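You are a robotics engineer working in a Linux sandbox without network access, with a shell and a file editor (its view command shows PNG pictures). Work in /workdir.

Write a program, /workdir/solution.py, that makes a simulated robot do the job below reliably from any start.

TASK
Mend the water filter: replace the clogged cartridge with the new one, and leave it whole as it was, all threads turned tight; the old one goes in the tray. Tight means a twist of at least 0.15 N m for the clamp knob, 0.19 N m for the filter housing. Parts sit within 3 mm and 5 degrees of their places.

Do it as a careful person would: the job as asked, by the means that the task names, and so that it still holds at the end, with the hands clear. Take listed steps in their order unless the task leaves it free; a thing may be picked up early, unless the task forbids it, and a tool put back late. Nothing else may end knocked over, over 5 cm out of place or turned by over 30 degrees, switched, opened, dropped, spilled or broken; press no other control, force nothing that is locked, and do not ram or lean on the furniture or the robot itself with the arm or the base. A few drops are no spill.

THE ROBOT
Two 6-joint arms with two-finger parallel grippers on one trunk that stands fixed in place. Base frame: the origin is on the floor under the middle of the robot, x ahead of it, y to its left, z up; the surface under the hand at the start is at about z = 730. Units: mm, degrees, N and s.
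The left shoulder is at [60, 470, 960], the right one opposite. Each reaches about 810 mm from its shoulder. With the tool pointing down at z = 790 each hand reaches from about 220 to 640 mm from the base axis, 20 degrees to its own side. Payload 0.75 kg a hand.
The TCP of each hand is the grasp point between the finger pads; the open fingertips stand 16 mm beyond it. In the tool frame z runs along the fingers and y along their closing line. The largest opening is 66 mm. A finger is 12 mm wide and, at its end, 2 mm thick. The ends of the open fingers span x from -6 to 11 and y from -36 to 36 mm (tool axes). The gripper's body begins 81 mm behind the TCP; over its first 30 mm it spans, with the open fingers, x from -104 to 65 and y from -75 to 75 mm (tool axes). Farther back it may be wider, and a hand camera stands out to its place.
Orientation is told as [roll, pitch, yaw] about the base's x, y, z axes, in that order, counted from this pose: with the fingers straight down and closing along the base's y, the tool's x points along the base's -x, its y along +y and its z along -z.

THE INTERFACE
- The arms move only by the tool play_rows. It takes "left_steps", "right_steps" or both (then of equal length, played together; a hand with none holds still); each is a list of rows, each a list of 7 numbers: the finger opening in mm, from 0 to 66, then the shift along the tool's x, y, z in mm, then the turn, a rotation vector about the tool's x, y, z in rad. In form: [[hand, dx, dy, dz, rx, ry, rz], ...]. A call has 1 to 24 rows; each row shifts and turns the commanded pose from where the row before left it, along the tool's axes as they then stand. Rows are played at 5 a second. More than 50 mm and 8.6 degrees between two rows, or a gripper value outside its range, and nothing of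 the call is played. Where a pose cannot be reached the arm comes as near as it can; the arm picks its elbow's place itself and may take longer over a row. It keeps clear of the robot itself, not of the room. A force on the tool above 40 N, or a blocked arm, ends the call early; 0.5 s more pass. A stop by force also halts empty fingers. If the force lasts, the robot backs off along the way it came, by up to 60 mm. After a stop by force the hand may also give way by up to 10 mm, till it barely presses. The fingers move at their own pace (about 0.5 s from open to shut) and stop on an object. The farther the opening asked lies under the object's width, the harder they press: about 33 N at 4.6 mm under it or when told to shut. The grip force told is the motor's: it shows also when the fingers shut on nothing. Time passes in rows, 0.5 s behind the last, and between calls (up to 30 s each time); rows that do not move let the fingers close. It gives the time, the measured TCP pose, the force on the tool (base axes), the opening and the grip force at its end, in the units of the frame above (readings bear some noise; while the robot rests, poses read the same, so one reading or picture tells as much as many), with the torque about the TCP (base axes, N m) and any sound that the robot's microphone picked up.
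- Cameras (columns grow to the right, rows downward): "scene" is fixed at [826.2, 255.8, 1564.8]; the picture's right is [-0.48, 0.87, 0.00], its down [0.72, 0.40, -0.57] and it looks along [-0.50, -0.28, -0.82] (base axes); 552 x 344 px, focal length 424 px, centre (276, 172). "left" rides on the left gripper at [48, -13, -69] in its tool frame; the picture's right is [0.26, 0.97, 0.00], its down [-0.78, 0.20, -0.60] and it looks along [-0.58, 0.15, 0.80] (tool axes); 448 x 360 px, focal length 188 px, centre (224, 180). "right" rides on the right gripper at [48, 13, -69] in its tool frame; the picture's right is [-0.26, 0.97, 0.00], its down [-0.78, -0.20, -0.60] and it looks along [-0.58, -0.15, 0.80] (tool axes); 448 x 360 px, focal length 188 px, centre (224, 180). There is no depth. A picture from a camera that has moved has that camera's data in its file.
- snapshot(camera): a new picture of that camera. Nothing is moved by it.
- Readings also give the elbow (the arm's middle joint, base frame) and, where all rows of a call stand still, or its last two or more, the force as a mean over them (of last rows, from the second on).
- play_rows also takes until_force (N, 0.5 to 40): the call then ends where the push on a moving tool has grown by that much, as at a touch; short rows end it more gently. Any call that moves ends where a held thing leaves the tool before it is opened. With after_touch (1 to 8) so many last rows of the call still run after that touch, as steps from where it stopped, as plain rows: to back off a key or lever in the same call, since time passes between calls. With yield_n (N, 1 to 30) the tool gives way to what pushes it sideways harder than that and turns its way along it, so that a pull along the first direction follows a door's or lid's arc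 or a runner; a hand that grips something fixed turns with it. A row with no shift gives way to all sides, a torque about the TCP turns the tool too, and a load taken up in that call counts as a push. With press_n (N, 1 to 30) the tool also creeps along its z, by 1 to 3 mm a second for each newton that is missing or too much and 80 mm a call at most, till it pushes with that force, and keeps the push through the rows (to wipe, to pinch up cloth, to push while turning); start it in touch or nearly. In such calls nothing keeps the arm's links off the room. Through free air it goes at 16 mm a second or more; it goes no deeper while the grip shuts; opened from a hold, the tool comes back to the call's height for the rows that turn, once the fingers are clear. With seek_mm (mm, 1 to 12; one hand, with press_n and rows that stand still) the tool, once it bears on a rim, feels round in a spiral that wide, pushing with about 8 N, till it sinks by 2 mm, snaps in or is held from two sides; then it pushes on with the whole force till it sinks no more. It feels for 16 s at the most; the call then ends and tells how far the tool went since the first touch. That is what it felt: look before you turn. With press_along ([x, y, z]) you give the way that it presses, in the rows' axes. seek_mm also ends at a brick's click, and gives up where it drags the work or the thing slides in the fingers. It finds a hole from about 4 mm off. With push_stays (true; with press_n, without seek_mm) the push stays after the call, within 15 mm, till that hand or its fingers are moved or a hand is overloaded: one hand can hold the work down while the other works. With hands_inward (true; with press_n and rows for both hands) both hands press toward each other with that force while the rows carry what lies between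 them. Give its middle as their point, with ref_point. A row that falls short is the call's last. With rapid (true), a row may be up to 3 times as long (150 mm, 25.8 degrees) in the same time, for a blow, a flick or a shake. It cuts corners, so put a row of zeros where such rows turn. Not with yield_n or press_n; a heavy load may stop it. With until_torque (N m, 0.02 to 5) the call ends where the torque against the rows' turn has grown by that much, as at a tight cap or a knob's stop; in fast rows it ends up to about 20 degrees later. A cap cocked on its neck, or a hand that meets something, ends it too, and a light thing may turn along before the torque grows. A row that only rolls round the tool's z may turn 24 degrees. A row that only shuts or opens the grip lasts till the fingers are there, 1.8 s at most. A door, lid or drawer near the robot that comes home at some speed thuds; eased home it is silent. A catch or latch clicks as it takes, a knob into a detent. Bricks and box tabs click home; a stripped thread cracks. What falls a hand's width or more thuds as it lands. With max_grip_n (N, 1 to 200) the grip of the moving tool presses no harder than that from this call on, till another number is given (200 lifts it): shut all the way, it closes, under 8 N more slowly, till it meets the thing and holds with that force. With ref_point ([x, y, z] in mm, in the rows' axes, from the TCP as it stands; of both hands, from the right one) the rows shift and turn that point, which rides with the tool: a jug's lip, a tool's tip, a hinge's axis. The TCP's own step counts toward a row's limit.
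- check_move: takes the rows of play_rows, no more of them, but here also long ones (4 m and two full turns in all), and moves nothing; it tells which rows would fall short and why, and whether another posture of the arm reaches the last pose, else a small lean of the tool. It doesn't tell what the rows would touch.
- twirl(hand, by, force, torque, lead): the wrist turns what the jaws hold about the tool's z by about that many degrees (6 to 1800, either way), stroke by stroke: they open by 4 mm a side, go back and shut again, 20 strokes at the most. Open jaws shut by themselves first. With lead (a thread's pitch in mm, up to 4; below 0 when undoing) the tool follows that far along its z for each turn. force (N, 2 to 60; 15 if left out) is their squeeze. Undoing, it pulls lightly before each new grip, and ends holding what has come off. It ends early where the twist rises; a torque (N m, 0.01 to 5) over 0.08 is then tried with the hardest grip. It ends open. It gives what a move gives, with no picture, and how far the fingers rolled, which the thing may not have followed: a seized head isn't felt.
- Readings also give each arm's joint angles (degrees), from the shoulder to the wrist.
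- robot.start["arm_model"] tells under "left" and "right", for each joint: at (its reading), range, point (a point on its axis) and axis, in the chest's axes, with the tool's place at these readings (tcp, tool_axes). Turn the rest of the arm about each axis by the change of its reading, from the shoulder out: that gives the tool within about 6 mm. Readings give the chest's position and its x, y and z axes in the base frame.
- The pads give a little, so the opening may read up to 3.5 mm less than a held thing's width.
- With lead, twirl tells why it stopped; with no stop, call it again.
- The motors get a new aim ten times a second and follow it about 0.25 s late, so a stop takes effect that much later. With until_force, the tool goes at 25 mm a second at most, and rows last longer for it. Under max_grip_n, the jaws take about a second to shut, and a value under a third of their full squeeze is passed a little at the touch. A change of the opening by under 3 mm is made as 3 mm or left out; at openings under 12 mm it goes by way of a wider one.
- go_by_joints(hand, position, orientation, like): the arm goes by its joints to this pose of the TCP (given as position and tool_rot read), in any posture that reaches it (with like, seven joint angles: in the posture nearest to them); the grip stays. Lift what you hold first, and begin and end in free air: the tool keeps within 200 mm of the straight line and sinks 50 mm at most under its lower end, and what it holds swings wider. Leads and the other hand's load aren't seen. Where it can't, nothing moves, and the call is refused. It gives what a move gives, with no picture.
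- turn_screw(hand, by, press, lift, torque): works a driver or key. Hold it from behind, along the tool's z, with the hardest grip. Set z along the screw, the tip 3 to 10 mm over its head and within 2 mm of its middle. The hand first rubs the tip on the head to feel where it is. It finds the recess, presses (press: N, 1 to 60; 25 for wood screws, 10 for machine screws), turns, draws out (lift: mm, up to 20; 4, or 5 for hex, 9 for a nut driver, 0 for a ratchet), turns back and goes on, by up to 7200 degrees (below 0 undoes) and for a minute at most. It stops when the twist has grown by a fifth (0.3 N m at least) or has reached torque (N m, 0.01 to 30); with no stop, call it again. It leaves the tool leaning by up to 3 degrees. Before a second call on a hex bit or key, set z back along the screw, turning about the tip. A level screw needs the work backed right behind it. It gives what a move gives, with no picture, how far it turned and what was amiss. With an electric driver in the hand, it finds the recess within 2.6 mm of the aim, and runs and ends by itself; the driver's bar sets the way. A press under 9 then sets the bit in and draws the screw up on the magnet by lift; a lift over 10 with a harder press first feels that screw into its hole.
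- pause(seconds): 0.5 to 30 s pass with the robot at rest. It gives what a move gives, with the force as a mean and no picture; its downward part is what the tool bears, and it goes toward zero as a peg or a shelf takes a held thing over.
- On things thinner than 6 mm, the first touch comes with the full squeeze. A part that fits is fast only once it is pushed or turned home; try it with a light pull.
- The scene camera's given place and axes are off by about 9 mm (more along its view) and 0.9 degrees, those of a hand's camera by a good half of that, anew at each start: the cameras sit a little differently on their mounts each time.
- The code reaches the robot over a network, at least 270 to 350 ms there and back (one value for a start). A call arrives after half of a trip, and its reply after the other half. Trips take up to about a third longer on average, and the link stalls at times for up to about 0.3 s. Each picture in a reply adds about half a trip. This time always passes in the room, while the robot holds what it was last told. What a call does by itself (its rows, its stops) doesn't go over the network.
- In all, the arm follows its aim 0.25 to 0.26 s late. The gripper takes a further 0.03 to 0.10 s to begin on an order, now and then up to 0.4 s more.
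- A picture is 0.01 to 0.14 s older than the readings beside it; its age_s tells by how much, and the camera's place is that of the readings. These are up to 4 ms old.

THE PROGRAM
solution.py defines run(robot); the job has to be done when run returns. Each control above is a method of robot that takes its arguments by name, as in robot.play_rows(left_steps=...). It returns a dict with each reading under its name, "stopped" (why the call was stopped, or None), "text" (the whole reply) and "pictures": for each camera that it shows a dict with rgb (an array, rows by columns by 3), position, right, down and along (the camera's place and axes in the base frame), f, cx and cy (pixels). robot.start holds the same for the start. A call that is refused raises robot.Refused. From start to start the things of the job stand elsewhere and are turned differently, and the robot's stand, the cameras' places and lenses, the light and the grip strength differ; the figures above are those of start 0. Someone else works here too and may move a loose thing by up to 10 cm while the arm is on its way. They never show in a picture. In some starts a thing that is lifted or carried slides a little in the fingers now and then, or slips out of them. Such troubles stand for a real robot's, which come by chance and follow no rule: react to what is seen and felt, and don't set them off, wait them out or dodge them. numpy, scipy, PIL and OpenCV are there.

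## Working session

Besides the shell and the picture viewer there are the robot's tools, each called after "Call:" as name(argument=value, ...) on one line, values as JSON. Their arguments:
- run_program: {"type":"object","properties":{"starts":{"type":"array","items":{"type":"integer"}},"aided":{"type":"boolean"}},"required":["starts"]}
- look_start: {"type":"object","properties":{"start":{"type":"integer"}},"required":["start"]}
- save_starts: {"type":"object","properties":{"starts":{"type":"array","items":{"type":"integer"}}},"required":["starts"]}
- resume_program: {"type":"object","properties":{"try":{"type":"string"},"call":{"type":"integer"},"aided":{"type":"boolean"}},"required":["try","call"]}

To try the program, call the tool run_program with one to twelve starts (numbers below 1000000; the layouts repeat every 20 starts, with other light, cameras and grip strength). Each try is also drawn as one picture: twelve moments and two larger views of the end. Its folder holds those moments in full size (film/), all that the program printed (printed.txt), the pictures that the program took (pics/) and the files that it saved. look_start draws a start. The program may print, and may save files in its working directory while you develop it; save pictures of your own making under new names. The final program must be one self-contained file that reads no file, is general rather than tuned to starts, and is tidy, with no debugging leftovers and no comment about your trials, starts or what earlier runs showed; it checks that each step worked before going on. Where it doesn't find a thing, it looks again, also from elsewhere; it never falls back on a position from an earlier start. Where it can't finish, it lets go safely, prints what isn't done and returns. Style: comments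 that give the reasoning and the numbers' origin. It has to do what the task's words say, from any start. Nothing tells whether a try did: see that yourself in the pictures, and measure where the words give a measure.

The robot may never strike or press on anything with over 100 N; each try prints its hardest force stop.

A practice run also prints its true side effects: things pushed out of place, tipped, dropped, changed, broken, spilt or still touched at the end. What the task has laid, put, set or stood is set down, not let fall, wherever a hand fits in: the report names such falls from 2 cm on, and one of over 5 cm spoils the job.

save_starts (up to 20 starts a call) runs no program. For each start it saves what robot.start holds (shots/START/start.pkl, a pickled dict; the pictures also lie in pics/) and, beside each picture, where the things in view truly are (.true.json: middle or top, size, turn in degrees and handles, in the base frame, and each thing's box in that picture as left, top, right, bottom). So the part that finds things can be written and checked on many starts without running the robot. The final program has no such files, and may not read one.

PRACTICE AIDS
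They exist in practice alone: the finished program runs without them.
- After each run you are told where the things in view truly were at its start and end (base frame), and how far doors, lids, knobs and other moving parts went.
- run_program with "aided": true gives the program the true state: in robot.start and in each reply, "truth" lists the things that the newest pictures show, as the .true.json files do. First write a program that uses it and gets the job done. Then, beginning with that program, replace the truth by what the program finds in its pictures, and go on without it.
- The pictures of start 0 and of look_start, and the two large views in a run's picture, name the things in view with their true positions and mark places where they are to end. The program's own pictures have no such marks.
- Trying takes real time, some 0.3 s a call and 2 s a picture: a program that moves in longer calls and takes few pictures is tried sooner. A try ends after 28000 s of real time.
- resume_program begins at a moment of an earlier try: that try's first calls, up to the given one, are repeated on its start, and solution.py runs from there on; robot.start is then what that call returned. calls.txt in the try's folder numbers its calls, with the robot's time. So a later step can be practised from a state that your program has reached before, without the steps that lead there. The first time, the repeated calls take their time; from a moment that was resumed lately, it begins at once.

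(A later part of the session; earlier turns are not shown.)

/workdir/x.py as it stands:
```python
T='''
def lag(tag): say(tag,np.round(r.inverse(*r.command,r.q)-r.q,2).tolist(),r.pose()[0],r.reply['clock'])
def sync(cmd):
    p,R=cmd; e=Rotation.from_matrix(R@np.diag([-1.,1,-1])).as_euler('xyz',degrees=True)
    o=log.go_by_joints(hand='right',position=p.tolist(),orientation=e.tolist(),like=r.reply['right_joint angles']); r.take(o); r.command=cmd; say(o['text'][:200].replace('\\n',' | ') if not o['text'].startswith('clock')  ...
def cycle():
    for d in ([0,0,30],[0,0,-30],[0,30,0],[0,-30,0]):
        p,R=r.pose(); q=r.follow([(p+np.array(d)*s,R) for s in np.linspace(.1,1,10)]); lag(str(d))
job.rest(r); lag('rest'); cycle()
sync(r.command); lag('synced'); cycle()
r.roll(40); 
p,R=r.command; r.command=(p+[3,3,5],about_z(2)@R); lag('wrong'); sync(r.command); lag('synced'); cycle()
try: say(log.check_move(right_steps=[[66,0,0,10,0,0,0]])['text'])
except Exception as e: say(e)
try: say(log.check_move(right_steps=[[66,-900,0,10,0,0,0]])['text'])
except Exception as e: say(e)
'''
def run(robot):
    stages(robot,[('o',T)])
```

```bash
cd /workdir && ls && wc -l core.py job.py dev.py x.py && cat mk.sh sh.sh
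```

```text
__pycache__
an1.py
an10.py
an11.py
an12.py
an13.py
an14.py
an15.py
an16.py
an17.py
an18.py
an19.py
an2.py
an20.py
an3.py
an4.py
an5.py
an6.py
an7.py
an8.py
an9.py
core.py
core_old.py
core_v2.py
dev.py
e1.py
e10.py
e11.py
e2.py
e3.py
e4.py
e5.py
e6.py
e7.py
e8.py
e9.py
e_common.py
job.py
job_v2.py
kin.py
lib0.py
mk.sh
mont.py
ov.py
pics
runs
sh.sh
shots
solution.py
start0
tmp
vis0.py
x.py
  834 core.py
  614 job.py
   60 dev.py
   19 x.py
 1527 total
#!/bin/sh
cat core.py job.py dev.py "$@" > solution.py && python3 -m py_compile solution.py
#!/bin/sh
grep -v "move \[" runs/$1/out.txt | sed 's/ \[\[-\?[0-9.]*, -\?[0-9.]*, -\?[0-9.]*, -\?[0-9.]*, -\?[0-9.]*, -\?[0-9.]*\], .*//' | grep -v '^    \|^  File' | cut -c1-${2:-200}
```

```bash
cd /workdir && sed -n 1,420p core.py
```

```text
import cv2
import numpy as np
from scipy.optimize import least_squares
from scipy.spatial.transform import Rotation

UP = np.array([0.0, 0.0, 1.0])
TABLE = 730.0
TIPS = 16.0                                 # the fingertips stand this far beyond the TCP


class Unable(Exception):
    """A step could not be done."""


class Lost(Unable):
    """A part has left the jaws."""

    def __init__(self, arm, part):
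        super().__init__("the %s slipped out of the %s hand" % (part.name, arm.name))
        self.arm, self.part = arm, part


# ---------------------------------------------------------------- geometry

def turn(vector):
    """Rotation matrix of a rotation vector (rad)."""
    return cv2.Rodrigues(np.asarray(vector, float))[0]


def rotvec(matrix):
    return Rotation.from_matrix(matrix).as_rotvec()


def onto(a, b):
    """The least rotation that takes the direction a to b."""
    normal = np.cross(a, b)
    size = np.linalg.norm(normal)
    return turn(normal / max(size, 1e-12) * np.arctan2(size, a @ b))


def about_z(degrees):
    return turn(UP * np.radians(degrees))


def tool_axes(rpy):
    """The tool's axes (columns) for a [roll, pitch, yaw] reading."""
    return Rotation.from_euler("xyz", rpy, degrees=True).as_matrix() @ np.diag([-1.0, 1.0, -1.0])


def leaning(yaw, lean):
    """Tool axes with a level closing line and the fingers leaning out toward `yaw`."""
    return tool_axes([0.0, -lean, yaw])


def heading(vector):
    return float(np.degrees(np.arctan2(vector[1], vector[0])))


def wrapped(degrees):
    return (degrees + 180) % 360 - 180


def stands(axes):
    """Whether a part with these axes is nearer to upright than to lying."""
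    return abs(axes[2, 2]) > 0.7


def at_height(point, z):
    return np.array([point[0], point[1], z], float)


def rings(profile, count=48):
    """Points on the rims (radius, height) of a body of revolution."""
    a = np.arange(count) * 2 * np.pi / count
    return np.vstack([np.c_[r * np.cos(a), r * np.sin(a), np.full(count, z)] for r, z in profile])


def slab(x0, x1, y0, y1, z0, z1, corner, bevel=0.0):
    """Points on a box with rounded corners and rounded top edges."""
    points = []
    middles = [(x1 - corner, y1 - corner), (x0 + corner, y1 - corner),
               (x0 + corner, y0 + corner), (x1 - corner, y0 + corner)]
    for k, (x, y) in enumerate(middles):
        for a in np.radians(90 * k + np.array([0, 30, 60, 90])):
            for z, inset in [(z0, 0), (z1 - bevel, 0), (z1 - 0.3 * bevel, 0.3 * bevel), (z1, bevel)]:
                points.append([x + (corner - inset) * np.cos(a), y + (corner - inset) * np.sin(a), z])
    return np.array(points)


# ---------------------------------------------------------------- colours
# Each camera is balanced so that the table has the colour below. Warmth and greenness are then about:
# table 0.47, 0; white and grey 0, 0; blue -0.9, 0; knob -0.3, 0.6; tray 1.2, -0.4; clogged top 0.7, 0.12.

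TABLE_COLOUR = np.array([156.0, 123.0, 94.0])


def tone(c):
    """Warmth (log red/blue), greenness and brightness: ratios, so that shade changes them little."""
    log = np.log(np.maximum(c, 0) + 8.0)
    return log[..., 0] - log[..., 2], log[..., 1] - (log[..., 0] + log[..., 2]) / 2, c.mean(-1)


def blue(c):
    warm, greenness, light = tone(c)
    return (warm < -0.45) & (greenness < 0.3) & (light > 25)


def white(c):
    warm, greenness, light = tone(c)
    return (abs(warm) < 0.25) & (abs(greenness) < 0.12) & (light > 85)


def grey(c):
    warm, greenness, light = tone(c)
    return (abs(warm) < 0.25) & (abs(greenness) < 0.12) & (light > 55)


def green(c):
    return tone(c)[1] > 0.28


def red(c):
    warm, greenness, _ = tone(c)
    return (warm > 0.7) & (greenness < -0.2)


def amber(c):
    warm, greenness, light = tone(c)
    return (warm > 0.52) & ((greenness > 0.065) | (warm > 0.9)) & (greenness > -0.15) & (light > 60)


def wood(c):
    warm, _, light = tone(c)
    return (warm > 0.28) & (light > 45)


def finger(c):
    warm, greenness, light = tone(c)
    return (light < 70) & (warm > -0.45) & (warm < 0.5) & (greenness < 0.28)


def lit(c):
    return c.max(-1) > 85


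def dim(c):
    return c.mean(-1) < 110


def other_than(colour):
    """Whatever may lie behind a thing of this colour. A finger in front of it gives no true edge."""
    return lambda c: ~colour(c) & ~finger(c)


# ---------------------------------------------------------------- pictures

CELL = 2.0
CELLS = np.dstack(np.meshgrid(np.arange(210, 760, CELL), np.arange(-560, 560, CELL), indexing="ij"))
NEARBY = np.meshgrid(*[np.arange(-33, 34) * CELL] * 2, indexing="ij")


def share_round(mask, patch):
    """For each cell, the share of a patch round it (given on NEARBY) that the mask covers."""
    return cv2.filter2D(mask.astype(np.float32), -1, patch.astype(np.float32) / np.float32(patch.sum()))


def peaks(score, least, apart):
    """Up to four cells with the highest scores, the best first."""
    found = []
    while len(found) < 4 and score.max() > least:
        found.append(np.unravel_index(score.argmax(), score.shape))
        score = score * (np.linalg.norm(CELLS - CELLS[found[-1]], axis=2) > apart)
    return found


class View:
    """A picture and the pose (p, R) of the camera that took it."""

    def __init__(self, picture, balance=1.0):
        # All channels are cut off at the same level, so that an overexposed white stays white.
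        self.rgb = (np.minimum((picture["rgb"] + 8.0) * balance, 263 * np.min(balance)) - 8).astype(np.float32)
        self.p = np.array(picture["position"], float)
        self.R = Rotation.from_matrix(np.array([picture[k] for k in ("right", "down", "along")]).T).as_matrix()
        self.f = picture["f"]
        self.centre = np.array([picture["cx"], picture["cy"]]) - 0.5    # pixel middles are whole numbers

    def project(self, points):
        local = (np.asarray(points, float) - self.p) @ self.R
        return self.centre + self.f * local[..., :2] / np.maximum(local[..., 2:], 5.0)

    def colours(self, pixels):
        """Colours at a 2-D array of pixel places, and which of them lie in the picture."""
        u, v = pixels[..., 0].astype(np.float32), pixels[..., 1].astype(np.float32)
        rows, columns = self.rgb.shape[:2]
        inside = (u > 0) & (u < columns - 1) & (v > 0) & (v < rows - 1)
        return cv2.remap(self.rgb, u, v, cv2.INTER_LINEAR, borderMode=cv2.BORDER_REPLICATE), inside

    def level(self, z):
        """The picture laid onto the cells of the level plane at height z, and which cells are in it."""
        points = np.dstack([CELLS, np.full(CELLS.shape[:2], z)])
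        c, inside = self.colours(self.project(points))
        return c, inside & ((points - self.p) @ self.R[:, 2] > 20)

    def edges(self, pixels, normals, reach, inner, outer):
        """Sub-pixel offsets along the normals to a step from the colour `inner` to `outer`."""
        t = np.arange(-reach - 3, reach + 3.01, 0.5)
        c, seen = self.colours(pixels[:, None] + t[None, :, None] * normals[:, None])
        t = t[5:-5]
        allowed = inner(c[:, :-10]) & outer(c[:, 10:]) & seen[:, :-10] & seen[:, 10:]
        step = np.linalg.norm(c[:, 7:-3] - c[:, 3:-7], axis=2) * allowed
        best = np.argmax(step * (1 - 0.5 * abs(t) / (reach + 1)), axis=1)
        row = np.arange(len(pixels))
        # The share of the outer colour, summed over 5 px, places the edge whatever the blur.
        part = c[row[:, None], best[:, None] + np.arange(11)]
        low = part[:, :2].mean(1)
        rise = part[:, -2:].mean(1) - low
        share = ((part - low[:, None]) * rise[:, None]).sum(2) / np.maximum((rise * rise).sum(1), 1)[:, None]
        return t[best] + (5.5 - np.clip(share, 0, 1).sum(1)) / 2, step[row, best] > 8

    def outline(self, points, gap=2.5):
        """3-D samples on the silhouette of a convex body, `gap` px apart, and their outward normals."""
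        uv = self.project(points)
        a = cv2.convexHull(uv.astype(np.float32), returnPoints=False)[:, 0]
        b = np.roll(a, -1)
        side = uv[b] - uv[a]
        length = np.maximum(np.linalg.norm(side, axis=1), 1e-9)
        run = np.r_[0, np.cumsum(length)]
        t = np.linspace(0, run[-1], int(np.clip(run[-1] / gap, 8, 600)), endpoint=False)
        k = np.clip(np.searchsorted(run, t, "right") - 1, 0, len(a) - 1)
        share = (t - run[k]) / length[k]
        depth = np.maximum((points - self.p) @ self.R[:, 2], 5.0)
        share = share * depth[a[k]] / (share * depth[a[k]] + (1 - share) * depth[b[k]])
        samples = points[a[k]] + share[:, None] * (points[b[k]] - points[a[k]])
        return samples, np.c_[side[k, 1], -side[k, 0]] / length[k, None]

    def match(self, shapes, reach, p=np.zeros(3), R=np.eye(3)):
        """Silhouette samples of a thing at the pose (p, R), in its own frame, with their normals and edges."""
        found = []
        for points, inner, outer in shapes:
            samples, normals = self.outline(points @ R.T + p)
            pixels = self.project(samples)
            offset, ok = self.edges(pixels, normals, reach, inner, outer)
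            found.append(np.c_[(samples - p) @ R, normals, pixels + offset[:, None] * normals][ok])
        return np.vstack(found)

    def misfit(self, matches, p=np.zeros(3), R=np.eye(3)):
        return ((self.project(matches[:, :3] @ R.T + p) - matches[:, 5:]) * matches[:, 3:5]).sum(1)


def robust_fit(match, misfit, start, root_info, reaches):
    """Fit parameters to picture edges, searching ever closer round the outline.

    match(x, reach) pairs the model with edges and misfit(x, matches) gives their distances in px.
    root_info weighs the departure from `start`. Returns the parameters, their information
    matrix and the last distances.
    """
    x = np.array(start, float)
    for reach in reaches:
        matches = match(x, reach)
        scale = max(0.5, reach / 4)
        # Neighbouring samples share their errors, so each counts as if it were 1.5 px off.
        sigma = max(1.5, reach / 2)
        for _ in range(3):
            r = misfit(x, matches)
            weight = 1 / np.sqrt(1 + (r / scale) ** 2) / sigma
            jacobian = np.array([(misfit(x + d, matches) - r) / 0.01 for d in np.eye(len(x)) * 0.01]).T
            a = np.vstack([jacobian * weight[:, None], root_info])
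            x = x - np.linalg.lstsq(a, np.r_[r * weight, root_info @ (x - start)], rcond=None)[0]
    return x, a.T @ a, misfit(x, matches)


# ---------------------------------------------------------------- the things
# All sizes are in mm and were measured from the hand cameras' pictures.

class Part:
    """A round part. Its origin is the point where it is gripped, `hold` above its foot.

    bodies: the rims (radius, height over the foot) of its convex pieces; the last rim is its top face's.
    bore: the radius of the hole in that face. behind: the colours that its outline is seen against.
    seat: the height of its foot in the filter. sunk: a foot under this height is past the rim that could stop it.
    width and squeeze: the jaws' opening (mm) and force (N) on it. gape: their opening round it.
    pitch, turns: its thread. tight: the twist (N m) to turn it to, by steps of `nudge` degrees.
    """

    def __init__(self, name, colour, bodies, bore, hold, seat, sunk, width, squeeze, gape,
                 behind=None, pitch=0.0, turns=0.0, tight=0.0, nudge=0.0):
        self.name, self.colour, self.bore, self.hold, self.seat, self.sunk = name, colour, bore, hold, seat, sunk
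        self.width, self.squeeze, self.gape = width, squeeze, gape
        self.pitch, self.thread, self.tight, self.nudge = pitch, pitch * turns, tight, nudge
        self.radius, self.height = bodies[-1][-1]
        self.extent = max(r for body in bodies for r, _ in body)
        self.bodies = [(rings(body) - UP * hold, colour, behind or other_than(colour)) for body in bodies]
        self.shapes = self.bodies + ([(rings([(bore, self.height)]) - UP * hold, dim, colour)] if bore else [])

    def middle(self, p, R):
        return p + R[:, 2] * (self.height / 2 - self.hold)

    def reversed(self, p, R):
        """The same pose with top and foot changed over; a cartridge's ends are alike."""
        return 2 * self.middle(p, R) - p, R * [1, -1, -1]

    def over(self, R):
        """How far the TCP is over the origin when the fingertips are level with the part's highest point."""
        return (self.height - self.hold if stands(R) else self.extent) + TIPS

    def standing(self, view, floor):
        """Where the part's origin may be if it stands at the height `floor`, judged by its top face."""
        c, inside = view.level(floor + self.height)
        r = np.hypot(*NEARBY)
        coloured, seen = self.colour(c) & inside, inside & ~finger(c)

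        def mean(mask, low, high):
            return share_round(mask, (r >= low) & (r < high))

        # The face counts as far as the fingers let it be seen, down to 60 % of it.
        face = self.bore + 1.5 if self.bore else 0, self.radius - 1
        score = mean(coloured, *face) / np.maximum(mean(seen | coloured, *face), 0.6)
        score -= 0.6 * mean(coloured, self.extent + 3, self.extent + 10)
        if self.bore > 5:
            score -= 0.5 * mean(coloured, 0, self.bore - 3)
        return [at_height(CELLS[cell], floor + self.hold) for cell in peaks(score, 0.55, 2 * self.extent)]

    def lying(self, view, floor):
        """The poses in which a cartridge may lie on its side, judged by a patch of its colour and size."""
        c, inside = view.level(floor + self.extent)
        coloured = self.colour(c) & inside
        ways, scores = [about_z(a) @ turn([0, np.pi / 2, 0]) for a in range(0, 180, 15)], []
        for R in ways:
            along = abs(NEARBY[0] * R[0, 2] + NEARBY[1] * R[1, 2]) - self.height / 2
            across = abs(NEARBY[0] * R[0, 1] + NEARBY[1] * R[1, 1]) - self.extent
            # Seen aslant the patch is larger than the part, most of all in its length.
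            margin = np.maximum(along - 14, across - 7)
            scores.append(share_round(coloured, np.maximum(along, across) < -2)
                          - 0.7 * share_round(coloured, (margin > 0) & (margin < 8)))
        poses = []
        for cell in peaks(np.max(scores, axis=0), 0.45, self.height):
            R = ways[np.argmax([score[cell] for score in scores])]
            pose = at_height(CELLS[cell], floor + self.extent) - self.middle(np.zeros(3), R), R
            poses.append(pose if (view.p - pose[0]) @ R[:, 2] > 0 else self.reversed(*pose))
        return poses

    def fit(self, view, p, R, slack, tilt, reaches):
        """The part's pose near (p, R), and the share of its outline that fits there.

        It may lie about `slack` mm (one figure, or one for each axis) and `tilt` degrees off.
        """
        def pose(x):
            return p + x[:3], R @ turn(np.radians([x[3], x[4], 0]))

        ray = view.p - p - R[:, 2] * (self.height - self.hold)
        shapes = self.shapes if ray @ R[:, 2] > 0.25 * np.linalg.norm(ray) else self.bodies
        x, _, r = robust_fit(lambda x, reach: view.match(shapes, reach, *pose(x)),
                             lambda x, matches: view.misfit(matches, *pose(x)),
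                             np.zeros(5), np.diag(1 / np.r_[np.ones(3) * slack, tilt, tilt]), reaches)
        p, R = pose(x)
        whole = sum(len(view.outline(points @ R.T + p)[0]) for points, _, _ in shapes)
        return p, R, (abs(r) < 0.9).sum() / whole


# The twists aimed at are about twice those asked for, since up to 0.1 N m of a reading is friction.
# One nudge adds 0.15 N m at most.
TUBE = [(19.6, 0), (20, 68), (20, 72)]
HOUSING = Part("housing", blue, [[(28.6, 0.4), (28.6, 12)], [(28.7, 100.6), (28.7, 120)]], bore=0, hold=111,
               seat=764, sunk=777, width=55.5, squeeze=30, gape=66, pitch=4, turns=2.5, tight=0.43, nudge=1.2)
KNOB = Part("clamp knob", green, [[(13.2, 2), (13.2, 19)]], bore=0, hold=17,
            seat=852, sunk=862, width=25.3, squeeze=30, gape=42, pitch=1, turns=6, tight=0.34, nudge=2.0)
PLATE = Part("seal plate", grey, [[(19.5, 0), (19.5, 4)], [(12, 4), (12, 16)]], bore=3.7, hold=21,
             seat=836, sunk=846, width=23, squeeze=30, gape=35, behind=lambda c: ~finger(c))
CLOGGED = Part("clogged cartridge", amber, [TUBE], bore=8, hold=52, seat=764, sunk=785, width=38.6, squeeze=16, gape=60)
FRESH = Part("new cartridge", white, [TUBE], bore=8, hold=52, seat=764, sunk=785, width=38.6, squeeze=16, gape=60)

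# The filter's frame has its origin under the clogged cartridge; the carbon block stands at y = -100.
SPACING = 100.0
ROD_TOP = 867.0
CLEAR = 892.0                               # 8 mm over the housings' caps


def seated(part, rise=0.0, y=0.0):
    """The part's shapes in the filter's frame."""
    return [(points + [0, y, part.seat + part.hold + rise], inner, outer) for points, inner, outer in part.shapes]


OPEN_FILTER = [(slab(-60, 61.5, -187, 77, TABLE, 762, 4.8, 4.8), white, wood)] + seated(HOUSING, y=-SPACING)


def warmth_inside(view, axis):
    """How much redder than blue the cartridge in a clear housing looks; the carbon block is black."""
    c, inside = view.colours(view.project([at_height(axis, z) for z in range(778, 850, 4)])[None])
    seen = inside & ~blue(c)
    return np.percentile((c[..., 0] - c[..., 2])[seen], 75) if seen.any() else 0.0


def guess_filter(view, whole):
    """A rough x, y and yaw of the filter: of all ways to lay it round the blue caps, the one whose colours fit best."""
    caps = HOUSING.standing(view, HOUSING.seat)
    if whole:
        ways = [(a, heading(a - b) - 90) for a in caps for b in caps
                if abs(np.linalg.norm(a - b) - SPACING) < 20 and warmth_inside(view, a) > warmth_inside(view, b)]
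    else:
        ways = [(cap + about_z(yaw)[:, 1] * SPACING, yaw) for cap in caps for yaw in range(-180, 180, 6)]
    probes = [(slab(-42, 42, -168, 58, 762, 762, 30), white), (slab(-85, 85, -212, 102, 745, 745, 60), wood)]
    best, most = None, 0.0 if whole else 0.4
    for p, yaw in ways:
        score = 0
        for points, colour in probes:
            c, inside = view.colours(view.project(points @ about_z(yaw).T + at_height(p, 0))[None])
            score += np.mean(inside * np.where(colour(c), 1, np.where(finger(c) | blue(c), 0, -1)))
        if score > most:
            best, most = np.r_[p[:2], yaw], score
    return best


TRAY_FLOOR, TRAY_RIM = 734.0, 762.0


def tray_room(view):
    """For each cell, how far it lies inside the tray's outline as far as that is seen."""
    within = np.ones(CELLS.shape[:2], np.uint8)
    for z in (TRAY_FLOOR, TRAY_RIM):
        c, inside = view.level(z)
```

```bash
cd /workdir && sed -n 420,840p core.py
```

```text
        c, inside = view.level(z)
        mask = cv2.morphologyEx((red(c) & inside).astype(np.uint8), cv2.MORPH_OPEN, np.ones((3, 3)))
        # A cartridge or a finger may cut the red patch in two, so patches up to 100 mm apart count as one.
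        _, labels = cv2.connectedComponents(cv2.dilate(mask, np.ones((51, 51))))
        labels = labels * mask
        area = np.bincount(labels.ravel()) * CELL ** 2
        area[0] = 0
        # The tray measures 130 by 150 mm; seen aslant, its walls add to that.
        label = np.argmax(area * (area < 200 ** 2))
        hull = np.zeros_like(within)
        if label:
            cv2.fillConvexPoly(hull, cv2.convexHull(np.argwhere(labels.T == label)), 1)
        within &= hull
    return cv2.distanceTransform(np.pad(within, 1), cv2.DIST_L2, 5)[1:-1, 1:-1] * CELL


def at_cell(grid, point):
    return grid.flat[np.linalg.norm(CELLS - point[:2], axis=2).argmin()]


# ---------------------------------------------------------------- the arms

# The three straight silhouette edges of a fingertip, in tool axes with y counted from the inner face:
# outer side, tip, inner side. Measured from the hand cameras' pictures at several openings.
FINGER_EDGES = np.array([[[12.4, 13.0, -9.0], [7.7, 3.5, 13.5]],
                         [[5.3, 0.1, 16.0], [-1.0, 0.1, 16.0]],
                         [[-3.6, 0.4, 12.8], [-16.8, 4.0, -24.0]]])
# Sections through a finger (z, x from and to, thickness), and points on the front of the gripper's body.
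FINGER_SECTIONS = [(16, -6, 11, 3), (-9, -13, 13, 13), (-30, -18, 16, 22), (-55, -25, 20, 32)]
BODY = np.array([[x, y, -81] for x in np.linspace(-104, 65, 12) for y in np.linspace(-75, 75, 11)])
HAND = 200.0                                # from the wrist to the TCP
STRAIGHT, STRETCH = 606.0, 592.0            # from the shoulder to the wrist: straight, and the most that is used
TOUCH = 7.0                                 # N; in free air the joints' friction reads as 5 N up or down at most
REAL_JOINTS = [0, 1, 3, 4, 5, 6]            # the model's third joint is a dummy
# Friction holds each joint still while its command lies within this band (degrees) of it; from free moves.
BAND = np.array([[-0.15, -1.9, -0.6, -0.05, -0.5, -0.2], [0.15, 0.1, 0.35, 0.05, 0.15, 0.2]])


def rounded(row):
    """A row that the robot plays just as it is given; it would round finer figures off."""
    return np.r_[np.round(row[:3], 1), np.round(row[3:], 3)]


class Arm:
    """One arm: its kinematics, what the pictures have taught about its errors, and its moves."""

    def __init__(self, robot, name):
        self.robot, self.name = robot, name
        self.clearance = CLEAR
        start = robot.start
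        model, chest = start["arm_model"][name], np.array(start["chest position"])
        self.q0 = np.array(model["at"])[REAL_JOINTS]
        self.points = np.array(model["point"])[REAL_JOINTS] + chest
        axes = np.array(model["axis"])[REAL_JOINTS]
        self.axes = axes / np.linalg.norm(axes, axis=1)[:, None]
        self.tcp0 = np.array(model["tcp"]) + chest
        self.axes0 = Rotation.from_matrix(np.array(model["tool_axes"]).T).as_matrix()
        self.shoulder = self.points[1]
        self.q = self.q0
        self.take(start)
        self.opening = 66.0
        self.command = self.forward(self.q)         # rows are relative, so the command has to be tracked
        self.tracked = False                        # at the start and after a stop it is only roughly known
        self.band = BAND
        self.way = np.zeros(6)                      # which way each joint was last driven
        view = View(start["pictures"][name])
        c, inside = view.level(TABLE)
        warm, greenness, light = tone(c)
        table = inside & (warm > 0.2) & (warm < 0.9) & (abs(greenness) < 0.08) & (light > 60)
        self.balance = (TABLE_COLOUR + 8) / (np.median(c[table], axis=0) + 8)
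        p, R = self.command
        self.given_mount = R.T @ (view.p - p), R.T @ view.R
        self.mount = self.given_mount
        # A Kalman filter keeps the errors of the readings (five joint offsets in degrees, the height in mm)
        # and the filter's x, y and yaw. The waist's offset and a level shift of the arm need no place
        # in it: the arm finds everything with its own camera, so they cancel.
        self.state = np.zeros(9)
        self.doubt = np.diag([1.0, 1.0, 3.0, 3.0, 3.0, 10.0, 1.0, 1.0, 1.0]) ** 2
        self.seen_at = self.q
        self.part = self.held = None                # the part in the jaws, and its pose in the tool's frame

    def forward(self, q, with_jacobian=False):
        R, t, axes, points = np.eye(3), np.zeros(3), [], []
        for axis, point, angle in zip(self.axes, self.points, np.radians(q - self.q0)):
            axes.append(R @ axis)
            points.append(R @ point + t)
            step = turn(axis * angle)
            t = t + R @ (point - step @ point)
            R = R @ step
        p = R @ self.tcp0 + t
        if with_jacobian:
            return p, R @ self.axes0, np.vstack([np.cross(axes, p - np.array(points)).T, np.transpose(axes)])
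        return p, R @ self.axes0

    def inverse(self, p, R, q):
        q = np.array(q, float)
        for _ in range(40):
            here, axes, jacobian = self.forward(q, True)
            step = np.degrees(np.linalg.solve(jacobian, np.r_[p - here, rotvec(R @ axes.T)]))
            q += step * min(1.0, 12 / max(abs(step).max(), 1e-9))
            if abs(step).max() < 1e-3:
                return q
        raise Unable("the %s arm cannot reach %s" % (self.name, np.round(p)))

    def take(self, reply):
        """Keep a reply's readings. The pose is told more finely than the joints, so they come from it."""
        self.reply = reply
        self.width = reply[self.name + "_gripper_width"]
        self.force = reply[self.name + "_contact_force"]
        axes = tool_axes(reply[self.name + "_tool_rot"])
        self.twist = -axes[:, 2] @ reply[self.name + "_wrist_torque"]       # against a clockwise roll
        self.q = self.inverse(np.array(reply[self.name + "_position"]), axes,
                              np.array(reply[self.name + "_joint angles"])[REAL_JOINTS])

    def pose(self, state=None):
        """The true pose of the tool."""
        state = self.state if state is None else state
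        p, R = self.forward(self.q + np.r_[0, state[:5]])
        return p + UP * state[5], R

    def joints_for(self, p, R, near):
        offsets = np.r_[0, self.state[:5]]
        return self.inverse(p - UP * self.state[5], R, near + offsets) - offsets

    def axis(self, z=0.0):
        """The point at height z on the axis of the filter's rod."""
        return at_height(self.state[6:8], z)

    def bearing(self, point):
        return heading(point - self.shoulder)

    def facing(self, point, lean=0.0, swing=0.0):
        """Tool axes at `point` with the wrist rolled by `swing` from the middle of its range."""
        return leaning(self.bearing(point) + swing, lean)

    def swing(self):
        return -self.q[5]

    def span(self, z, lean=0.0):
        """How far from the shoulder, seen from above, the TCP gets at this height."""
        lean = np.radians(lean)
        return np.sqrt(STRETCH ** 2 - (z + HAND * np.cos(lean) - self.shoulder[2]) ** 2) + HAND * np.sin(lean)

    def distance(self, point):
        return np.linalg.norm((point - self.shoulder)[:2])

    def lean_for(self, point):
        """The least lean with which the hand reaches this point."""
        for lean in range(0, 41, 5):
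            if self.distance(point) < self.span(point[2], lean):
                return lean
        raise Unable("the %s arm cannot reach %s" % (self.name, np.round(point)))

    def reaches(self, p, R):
        """Whether a pose is within reach, with the wrist bent by 12 degrees at least; a straight one is singular."""
        wrist = p - HAND * R[:, 2] - self.shoulder
        stretch = np.linalg.norm(wrist)
        if stretch > STRETCH:
            return False
        slope = np.arcsin(wrist[2] / stretch) - np.arccos(stretch / STRAIGHT)
        forearm = about_z(heading(wrist)) @ [np.cos(slope), 0, np.sin(slope)]
        return forearm @ R[:, 2] < np.cos(np.radians(12))

    def bulk(self, gape):
        """Points on the hand and on what it holds, in the tool's axes."""
        fingers = [[x, side * (gape / 2 + y), z] for z, *xs, thickness in FINGER_SECTIONS
                   for x in xs for y in (0, thickness) for side in (-1, 1)]
        held = [points[::4] @ self.held[1].T + self.held[0] for points, _, _ in self.part.bodies] if self.part else []
        return np.vstack([BODY, fingers, *held])

    def place(self):
        """Where the held part's origin is, or else the TCP."""
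        p, R = self.pose()
        return p + R @ self.held[0] if self.part else p

    def pose_for(self, point, axes):
        """The tool's pose, near these axes, that has the held part at `point`, truly upright or truly level."""
        if not self.part:
            return point, axes
        part = axes @ self.held[1]
        wanted = UP if stands(part) else at_height(part[:, 2], 0)
        axes = onto(part[:, 2], wanted) @ axes
        return point - axes @ self.held[0], axes

    # ---- seeing

    def picture(self):
        """A picture of the hand's camera, placed where the camera is believed to be."""
        view = View(self.robot.snapshot(camera=self.name)["pictures"][self.name], self.balance)
        R = view.R @ self.given_mount[1].T
        self.q = self.inverse(view.p - R @ self.given_mount[0], R, self.q)
        self.place_camera(view)
        return view

    def place_camera(self, view, state=None):
        p, R = self.pose(state)
        view.p, view.R = p + R @ self.mount[0], R @ self.mount[1]

    def find_mount(self, views):
        """Find how the camera really sits on the hand, from the open fingers in its pictures."""
        share = np.linspace(0, 1, 14)[:, None]
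        half = np.vstack([a + share * (b - a) for a, b in FINGER_EDGES]) + [0, self.width / 2, 0]
        along = np.repeat(FINGER_EDGES[:, 1] - FINGER_EDGES[:, 0], len(share), axis=0) / 50
        samples = np.vstack([half, half * [1, -1, 1]])
        along = np.vstack([along, along * [-1, 1, -1]])

        def mount(x):
            return self.given_mount[0] + x[:3], turn(np.radians(x[3:])) @ self.given_mount[1]

        def match(x, reach):
            found = []
            for view in views:
                view.p, view.R = mount(x)
                pixels = view.project(samples)
                side = view.project(samples + along) - pixels
                normals = np.c_[-side[:, 1], side[:, 0]] / np.linalg.norm(side, axis=1)[:, None]
                offset, ok = view.edges(pixels, normals, reach, finger, lit)
                found.append(np.c_[samples, normals, pixels + offset[:, None] * normals][ok])
            return np.vstack(found)

        def misfit(x, matches):
            views[0].p, views[0].R = mount(x)
            return views[0].misfit(matches)

        # The mount is told to be off by some 5 mm and half a degree.
        x, _, r = robust_fit(match, misfit, np.zeros(6), np.diag([1 / 15] * 3 + [1.0] * 3), (30, 20, 10, 5, 3, 2))
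        self.mount = mount(x)
        return (abs(r) < 0.7).sum() / len(samples) / len(views)

    def sight(self, view, shapes, guess=None):
        """Fit the state to a picture of the filter, from where it was or from a fresh guess (x, y, yaw).

        Tells whether enough of its edges fit; if not, the state stays as it was.
        """
        # The errors change with the posture: by about 1 mm and 0.15 degrees over a move of 20 degrees.
        moved = min(1.5, 0.4 + abs(self.q - self.seen_at)[:5].max() / 20)
        doubt = self.doubt + np.diag(np.array([0.05, 0.05, 0.15, 0.15, 0.15, 1.0, 1.5, 1.5, 0.7]) * moved) ** 2
        start, reaches = self.state, (7, 4, 2, 2)
        if guess is not None:
            start, reaches = np.r_[self.state[:6], guess], (12, 12, 7, 4, 2, 2)
            doubt = doubt + np.diag([0] * 6 + [20, 20, 6]) ** 2

        def match(x, reach):
            self.place_camera(view, x)
            return view.match(shapes, reach, at_height(x[6:8], 0), about_z(x[8]))

        def misfit(x, matches):
            self.place_camera(view, x)
            return view.misfit(matches, at_height(x[6:8], 0), about_z(x[8]))

        x, info, _ = robust_fit(match, misfit, start, np.linalg.cholesky(np.linalg.inv(doubt)).T, reaches)
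        matches = match(x, 2)
        fits = abs(misfit(x, matches)) < 0.8
        # The base's long edges fit also when it is shifted along them; the round parts above it do not.
        found = fits.sum() >= max(70, 0.5 * len(fits)) and (fits & (matches[:, 2] > 763)).sum() >= 30
        self.fitting = int(fits.sum()), int((fits & (matches[:, 2] > 763)).sum()), len(fits)  #dbg
        if found:
            self.state, self.doubt, self.seen_at = x, np.linalg.inv(info), self.q
        self.place_camera(view)
        return found

    def check_hold(self, view):
        """See how the part sits in the jaws now: it may have slid down, as far as the fingertips reach."""
        p, R = self.pose()
        place, axes = p + R @ self.held[0], R @ self.held[1]
        most = 0.25
        for slide in np.arange(0, self.part.over(axes) - 4, 6):
            seen, turned, share = self.part.fit(view, place - UP * slide, axes, 2.0, 1.0, (10, 6, 3, 2))
            say('   hold', self.part.name, slide, 'share %.2f' % share, np.round(R.T @ (seen - p), 2).tolist(), 'tilt', np.degrees(np.cross(turned[:, 2], axes[:, 2]) @ R)) if share > most or not slide else 0  #dbg
            if share > most:
                self.held, most = (R.T @ (seen - p), R.T @ turned), share + 0.04

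    # ---- moving

    def send(self, rows, **options):
        """Play rows and keep the command's track. Gives why the call stopped early, if it did."""
        for first in range(0, len(rows), 24):
            batch = [[self.opening] + rounded(row).tolist() for row in rows[first:first + 24]]
            self.take(self.robot.play_rows(**{self.name + "_steps": batch}, **options))
            for row in batch:
                p, R = self.command
                self.command = p + R @ row[1:4], R @ turn(row[4:])
            if self.reply["stopped"]:
                self.command, self.tracked = self.forward(self.q), False
            if self.part and (self.width < self.part.width - 8 or "left the tool" in (self.reply["stopped"] or "")):
                part, self.part = self.part, None
                raise Lost(self, part)
            if self.reply["stopped"]:
                return self.reply["stopped"]

    def retrack(self):
        """Make the robot's command what it is believed to be. This takes an absolute move, in free air."""
        p, R = self.forward(self.q + self.band.mean(0))
        rpy = Rotation.from_matrix(R * [-1, 1, -1]).as_euler("xyz", degrees=True)
        try:
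            self.take(self.robot.go_by_joints(hand=self.name, position=p.tolist(), orientation=rpy.tolist(),
                                              like=self.reply[self.name + "_joint angles"]))
        except self.robot.Refused:
            return
        self.command, self.tracked = (p, R), True

    def play(self, commands, **options):
        """Play joint commands, a row each, or several where one would pass a row's limits."""
        rows = []
        p, R = self.command
        for q in commands:
            p2, R2 = self.forward(q)
            count = int(max(np.linalg.norm(p2 - p) / 48, np.degrees(np.linalg.norm(rotvec(R.T @ R2))) / 8.4)) + 1
            for left in range(count, 0, -1):
                rows.append(rounded(np.r_[R.T @ (p2 - p), rotvec(R.T @ R2)] / left))
                p, R = p + R @ rows[-1][:3], R @ turn(rows[-1][3:])
        return self.send(rows, **options)

    def lead(self):
        """How far the command must lie from each joint: at the edge of its friction band, the way it is to go."""
        return self.band.mean(0) + self.way * (self.band[1] - self.band[0]) / 2

    def learn(self, lack):
        """Shift the bands by what moving joints lack: their leading edges most, as a load shifts both."""
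        self.band = self.band + 0.4 * lack * abs(self.way) * (0.65 + 0.35 * self.way * [[-1], [1]])

    def follow(self, poses, rest=1, way=0):
        """Go through true poses, a row each. Joints for which `way` is given are not turned back."""
        q, commands = self.q, []
        for p, R in poses:
            following = self.joints_for(p, R, q)
            change = following - q
            self.way = np.where(way, way, np.where(abs(change) > 0.02, np.sign(change), self.way))
            q = following
            commands.append(q + self.lead())
        stopped = self.play(commands + commands[-1:] * rest)
        if stopped:
            raise Unable("the %s arm was %s" % (self.name, stopped))
        return q

    def move(self, p, R=None, step=20.0):
        """Go straight to a true pose through free air, easing in and out, at `step` mm a row at most."""
        here, axes = self.pose()
        p, swing = np.asarray(p, float), np.zeros(3) if R is None else rotvec(R @ axes.T)
        count = int(1.5 * max(np.linalg.norm(p - here) / step, np.degrees(np.linalg.norm(swing)) / 7)) + 2
        t = np.arange(1, count + 1) / count
        before = self.q
        aim = self.follow([(here + (p - here) * s, turn(swing * s) @ axes) for s in t * t * (3 - 2 * t)])
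        say('   move', np.round(p - here).tolist(), 'err', about_z(self.bearing(p)).T @ (self.pose()[0] - p), np.round(aim - self.q, 2).tolist(), self.way)  #dbg
        self.learn((aim - self.q) * ((self.q - before) * self.way > 1.0) * (abs(aim - self.q) < 1.5))

    def travel(self, p, R):
        """Go to a pose by way of a height at which the hand and what it holds clear the things."""
        here, axes = self.pose()
        hang = np.linalg.norm(self.held[0] - self.held[1][:, 2] * self.part.hold) if self.part else 0
        safe = self.clearance + max(hang, TIPS)
        if np.linalg.norm((p - here)[:2]) > 20 or np.linalg.norm(rotvec(R @ axes.T)) > 0.3:
            if here[2] < safe - 4:
                self.move(at_height(here, safe), step=12)
            if not self.tracked:
                self.retrack()
            if p[2] < safe - 4:
                self.move(at_height(p, safe), R)
        self.move(p, R, step=15)

    def creep(self, point, axes, limit=TOUCH, step=3.0):
        """Take the held part, or else the TCP, straight up or down to `point`, `step` mm a call.

        What the joints lack after one step is made up in the next, which keeps the hand within about
        0.5 mm of its line. Tells whether it got there without a push or pull of `limit`.
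        """
        height = self.place()[2]
        count = int(np.ceil(max(abs(point[2] - height) / step, 1)))
        up = 1 if point[2] > height else -1
        trace = []  #dbg
        for z in np.linspace(height, point[2], count + 1)[1:]:
            p, R = self.pose_for(at_height(point, z), axes)
            slope = self.joints_for(p + UP * up, R, self.q) - self.joints_for(p, R, self.q)
            before = self.q
            lack = self.follow([(p, R)], rest=0, way=np.sign(slope) * (abs(slope) > 0.01)) - self.q
            trace.append(np.round(np.r_[about_z(self.bearing(point)).T @ (self.place() - at_height(point, z)), self.force[2]], 1).tolist())  #dbg
            if -up * self.force[2] > limit:
                say('   creep blocked at %.1f' % self.place()[2], trace[-5:], np.round(self.band, 2).tolist())  #dbg
                return False
            # A joint that stands still ahead of its aim tells nothing about its band.
            self.learn(np.clip(lack, -0.5, 0.5) * (np.maximum(lack * self.way, (self.q - before) * self.way - 0.05) > 0))
        say('   creep to %.1f' % self.place()[2], 'worst', abs(np.array(trace)).max(0), trace[-5:], np.round(self.band, 2).tolist())  #dbg
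        return True

    def relax(self):
        """Put the command in the middle of the friction bands, where the arm neither pushes nor drifts."""
        self.way = np.zeros(6)
        self.play([self.q + self.lead()])

    def roll(self, degrees, rise=0.0, pace=20.0, **options):
        """Turn the wrist, counter-clockwise as seen from above, `pace` degrees a row at most."""
        count = int(np.ceil(abs(degrees) / pace))
        whole = np.array([0, 0, -rise, 0, 0, -np.radians(degrees)])
        rows = np.diff([rounded(whole * k / count) for k in range(count + 1)], axis=0)
        return self.send([*rows, np.zeros(6)], **options)

    def grip(self, opening, **options):
        self.opening = float(opening)
        self.send([np.zeros(6)], **options)

    def grasp(self, part, place, axes=np.eye(3), squeeze=None):
        """Shut the jaws on a part that has this pose. Tells whether they hold it."""
        self.grip(0, max_grip_n=squeeze or part.squeeze)
        if abs(self.width - part.width) > 2.5:
            return False
        p, R = self.pose()
        # The jaws centre and square the part along their closing line.
        axes = R.T @ axes
        axes = onto(axes[:, 2], axes[:, 2] * [1, 0, 1]) @ axes
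        self.part, self.held = part, (R.T @ (place - p) * [1, 0, 1], axes)
        return True

    def release(self, gape):
        self.part = None
        self.grip(gape, max_grip_n=200)
```

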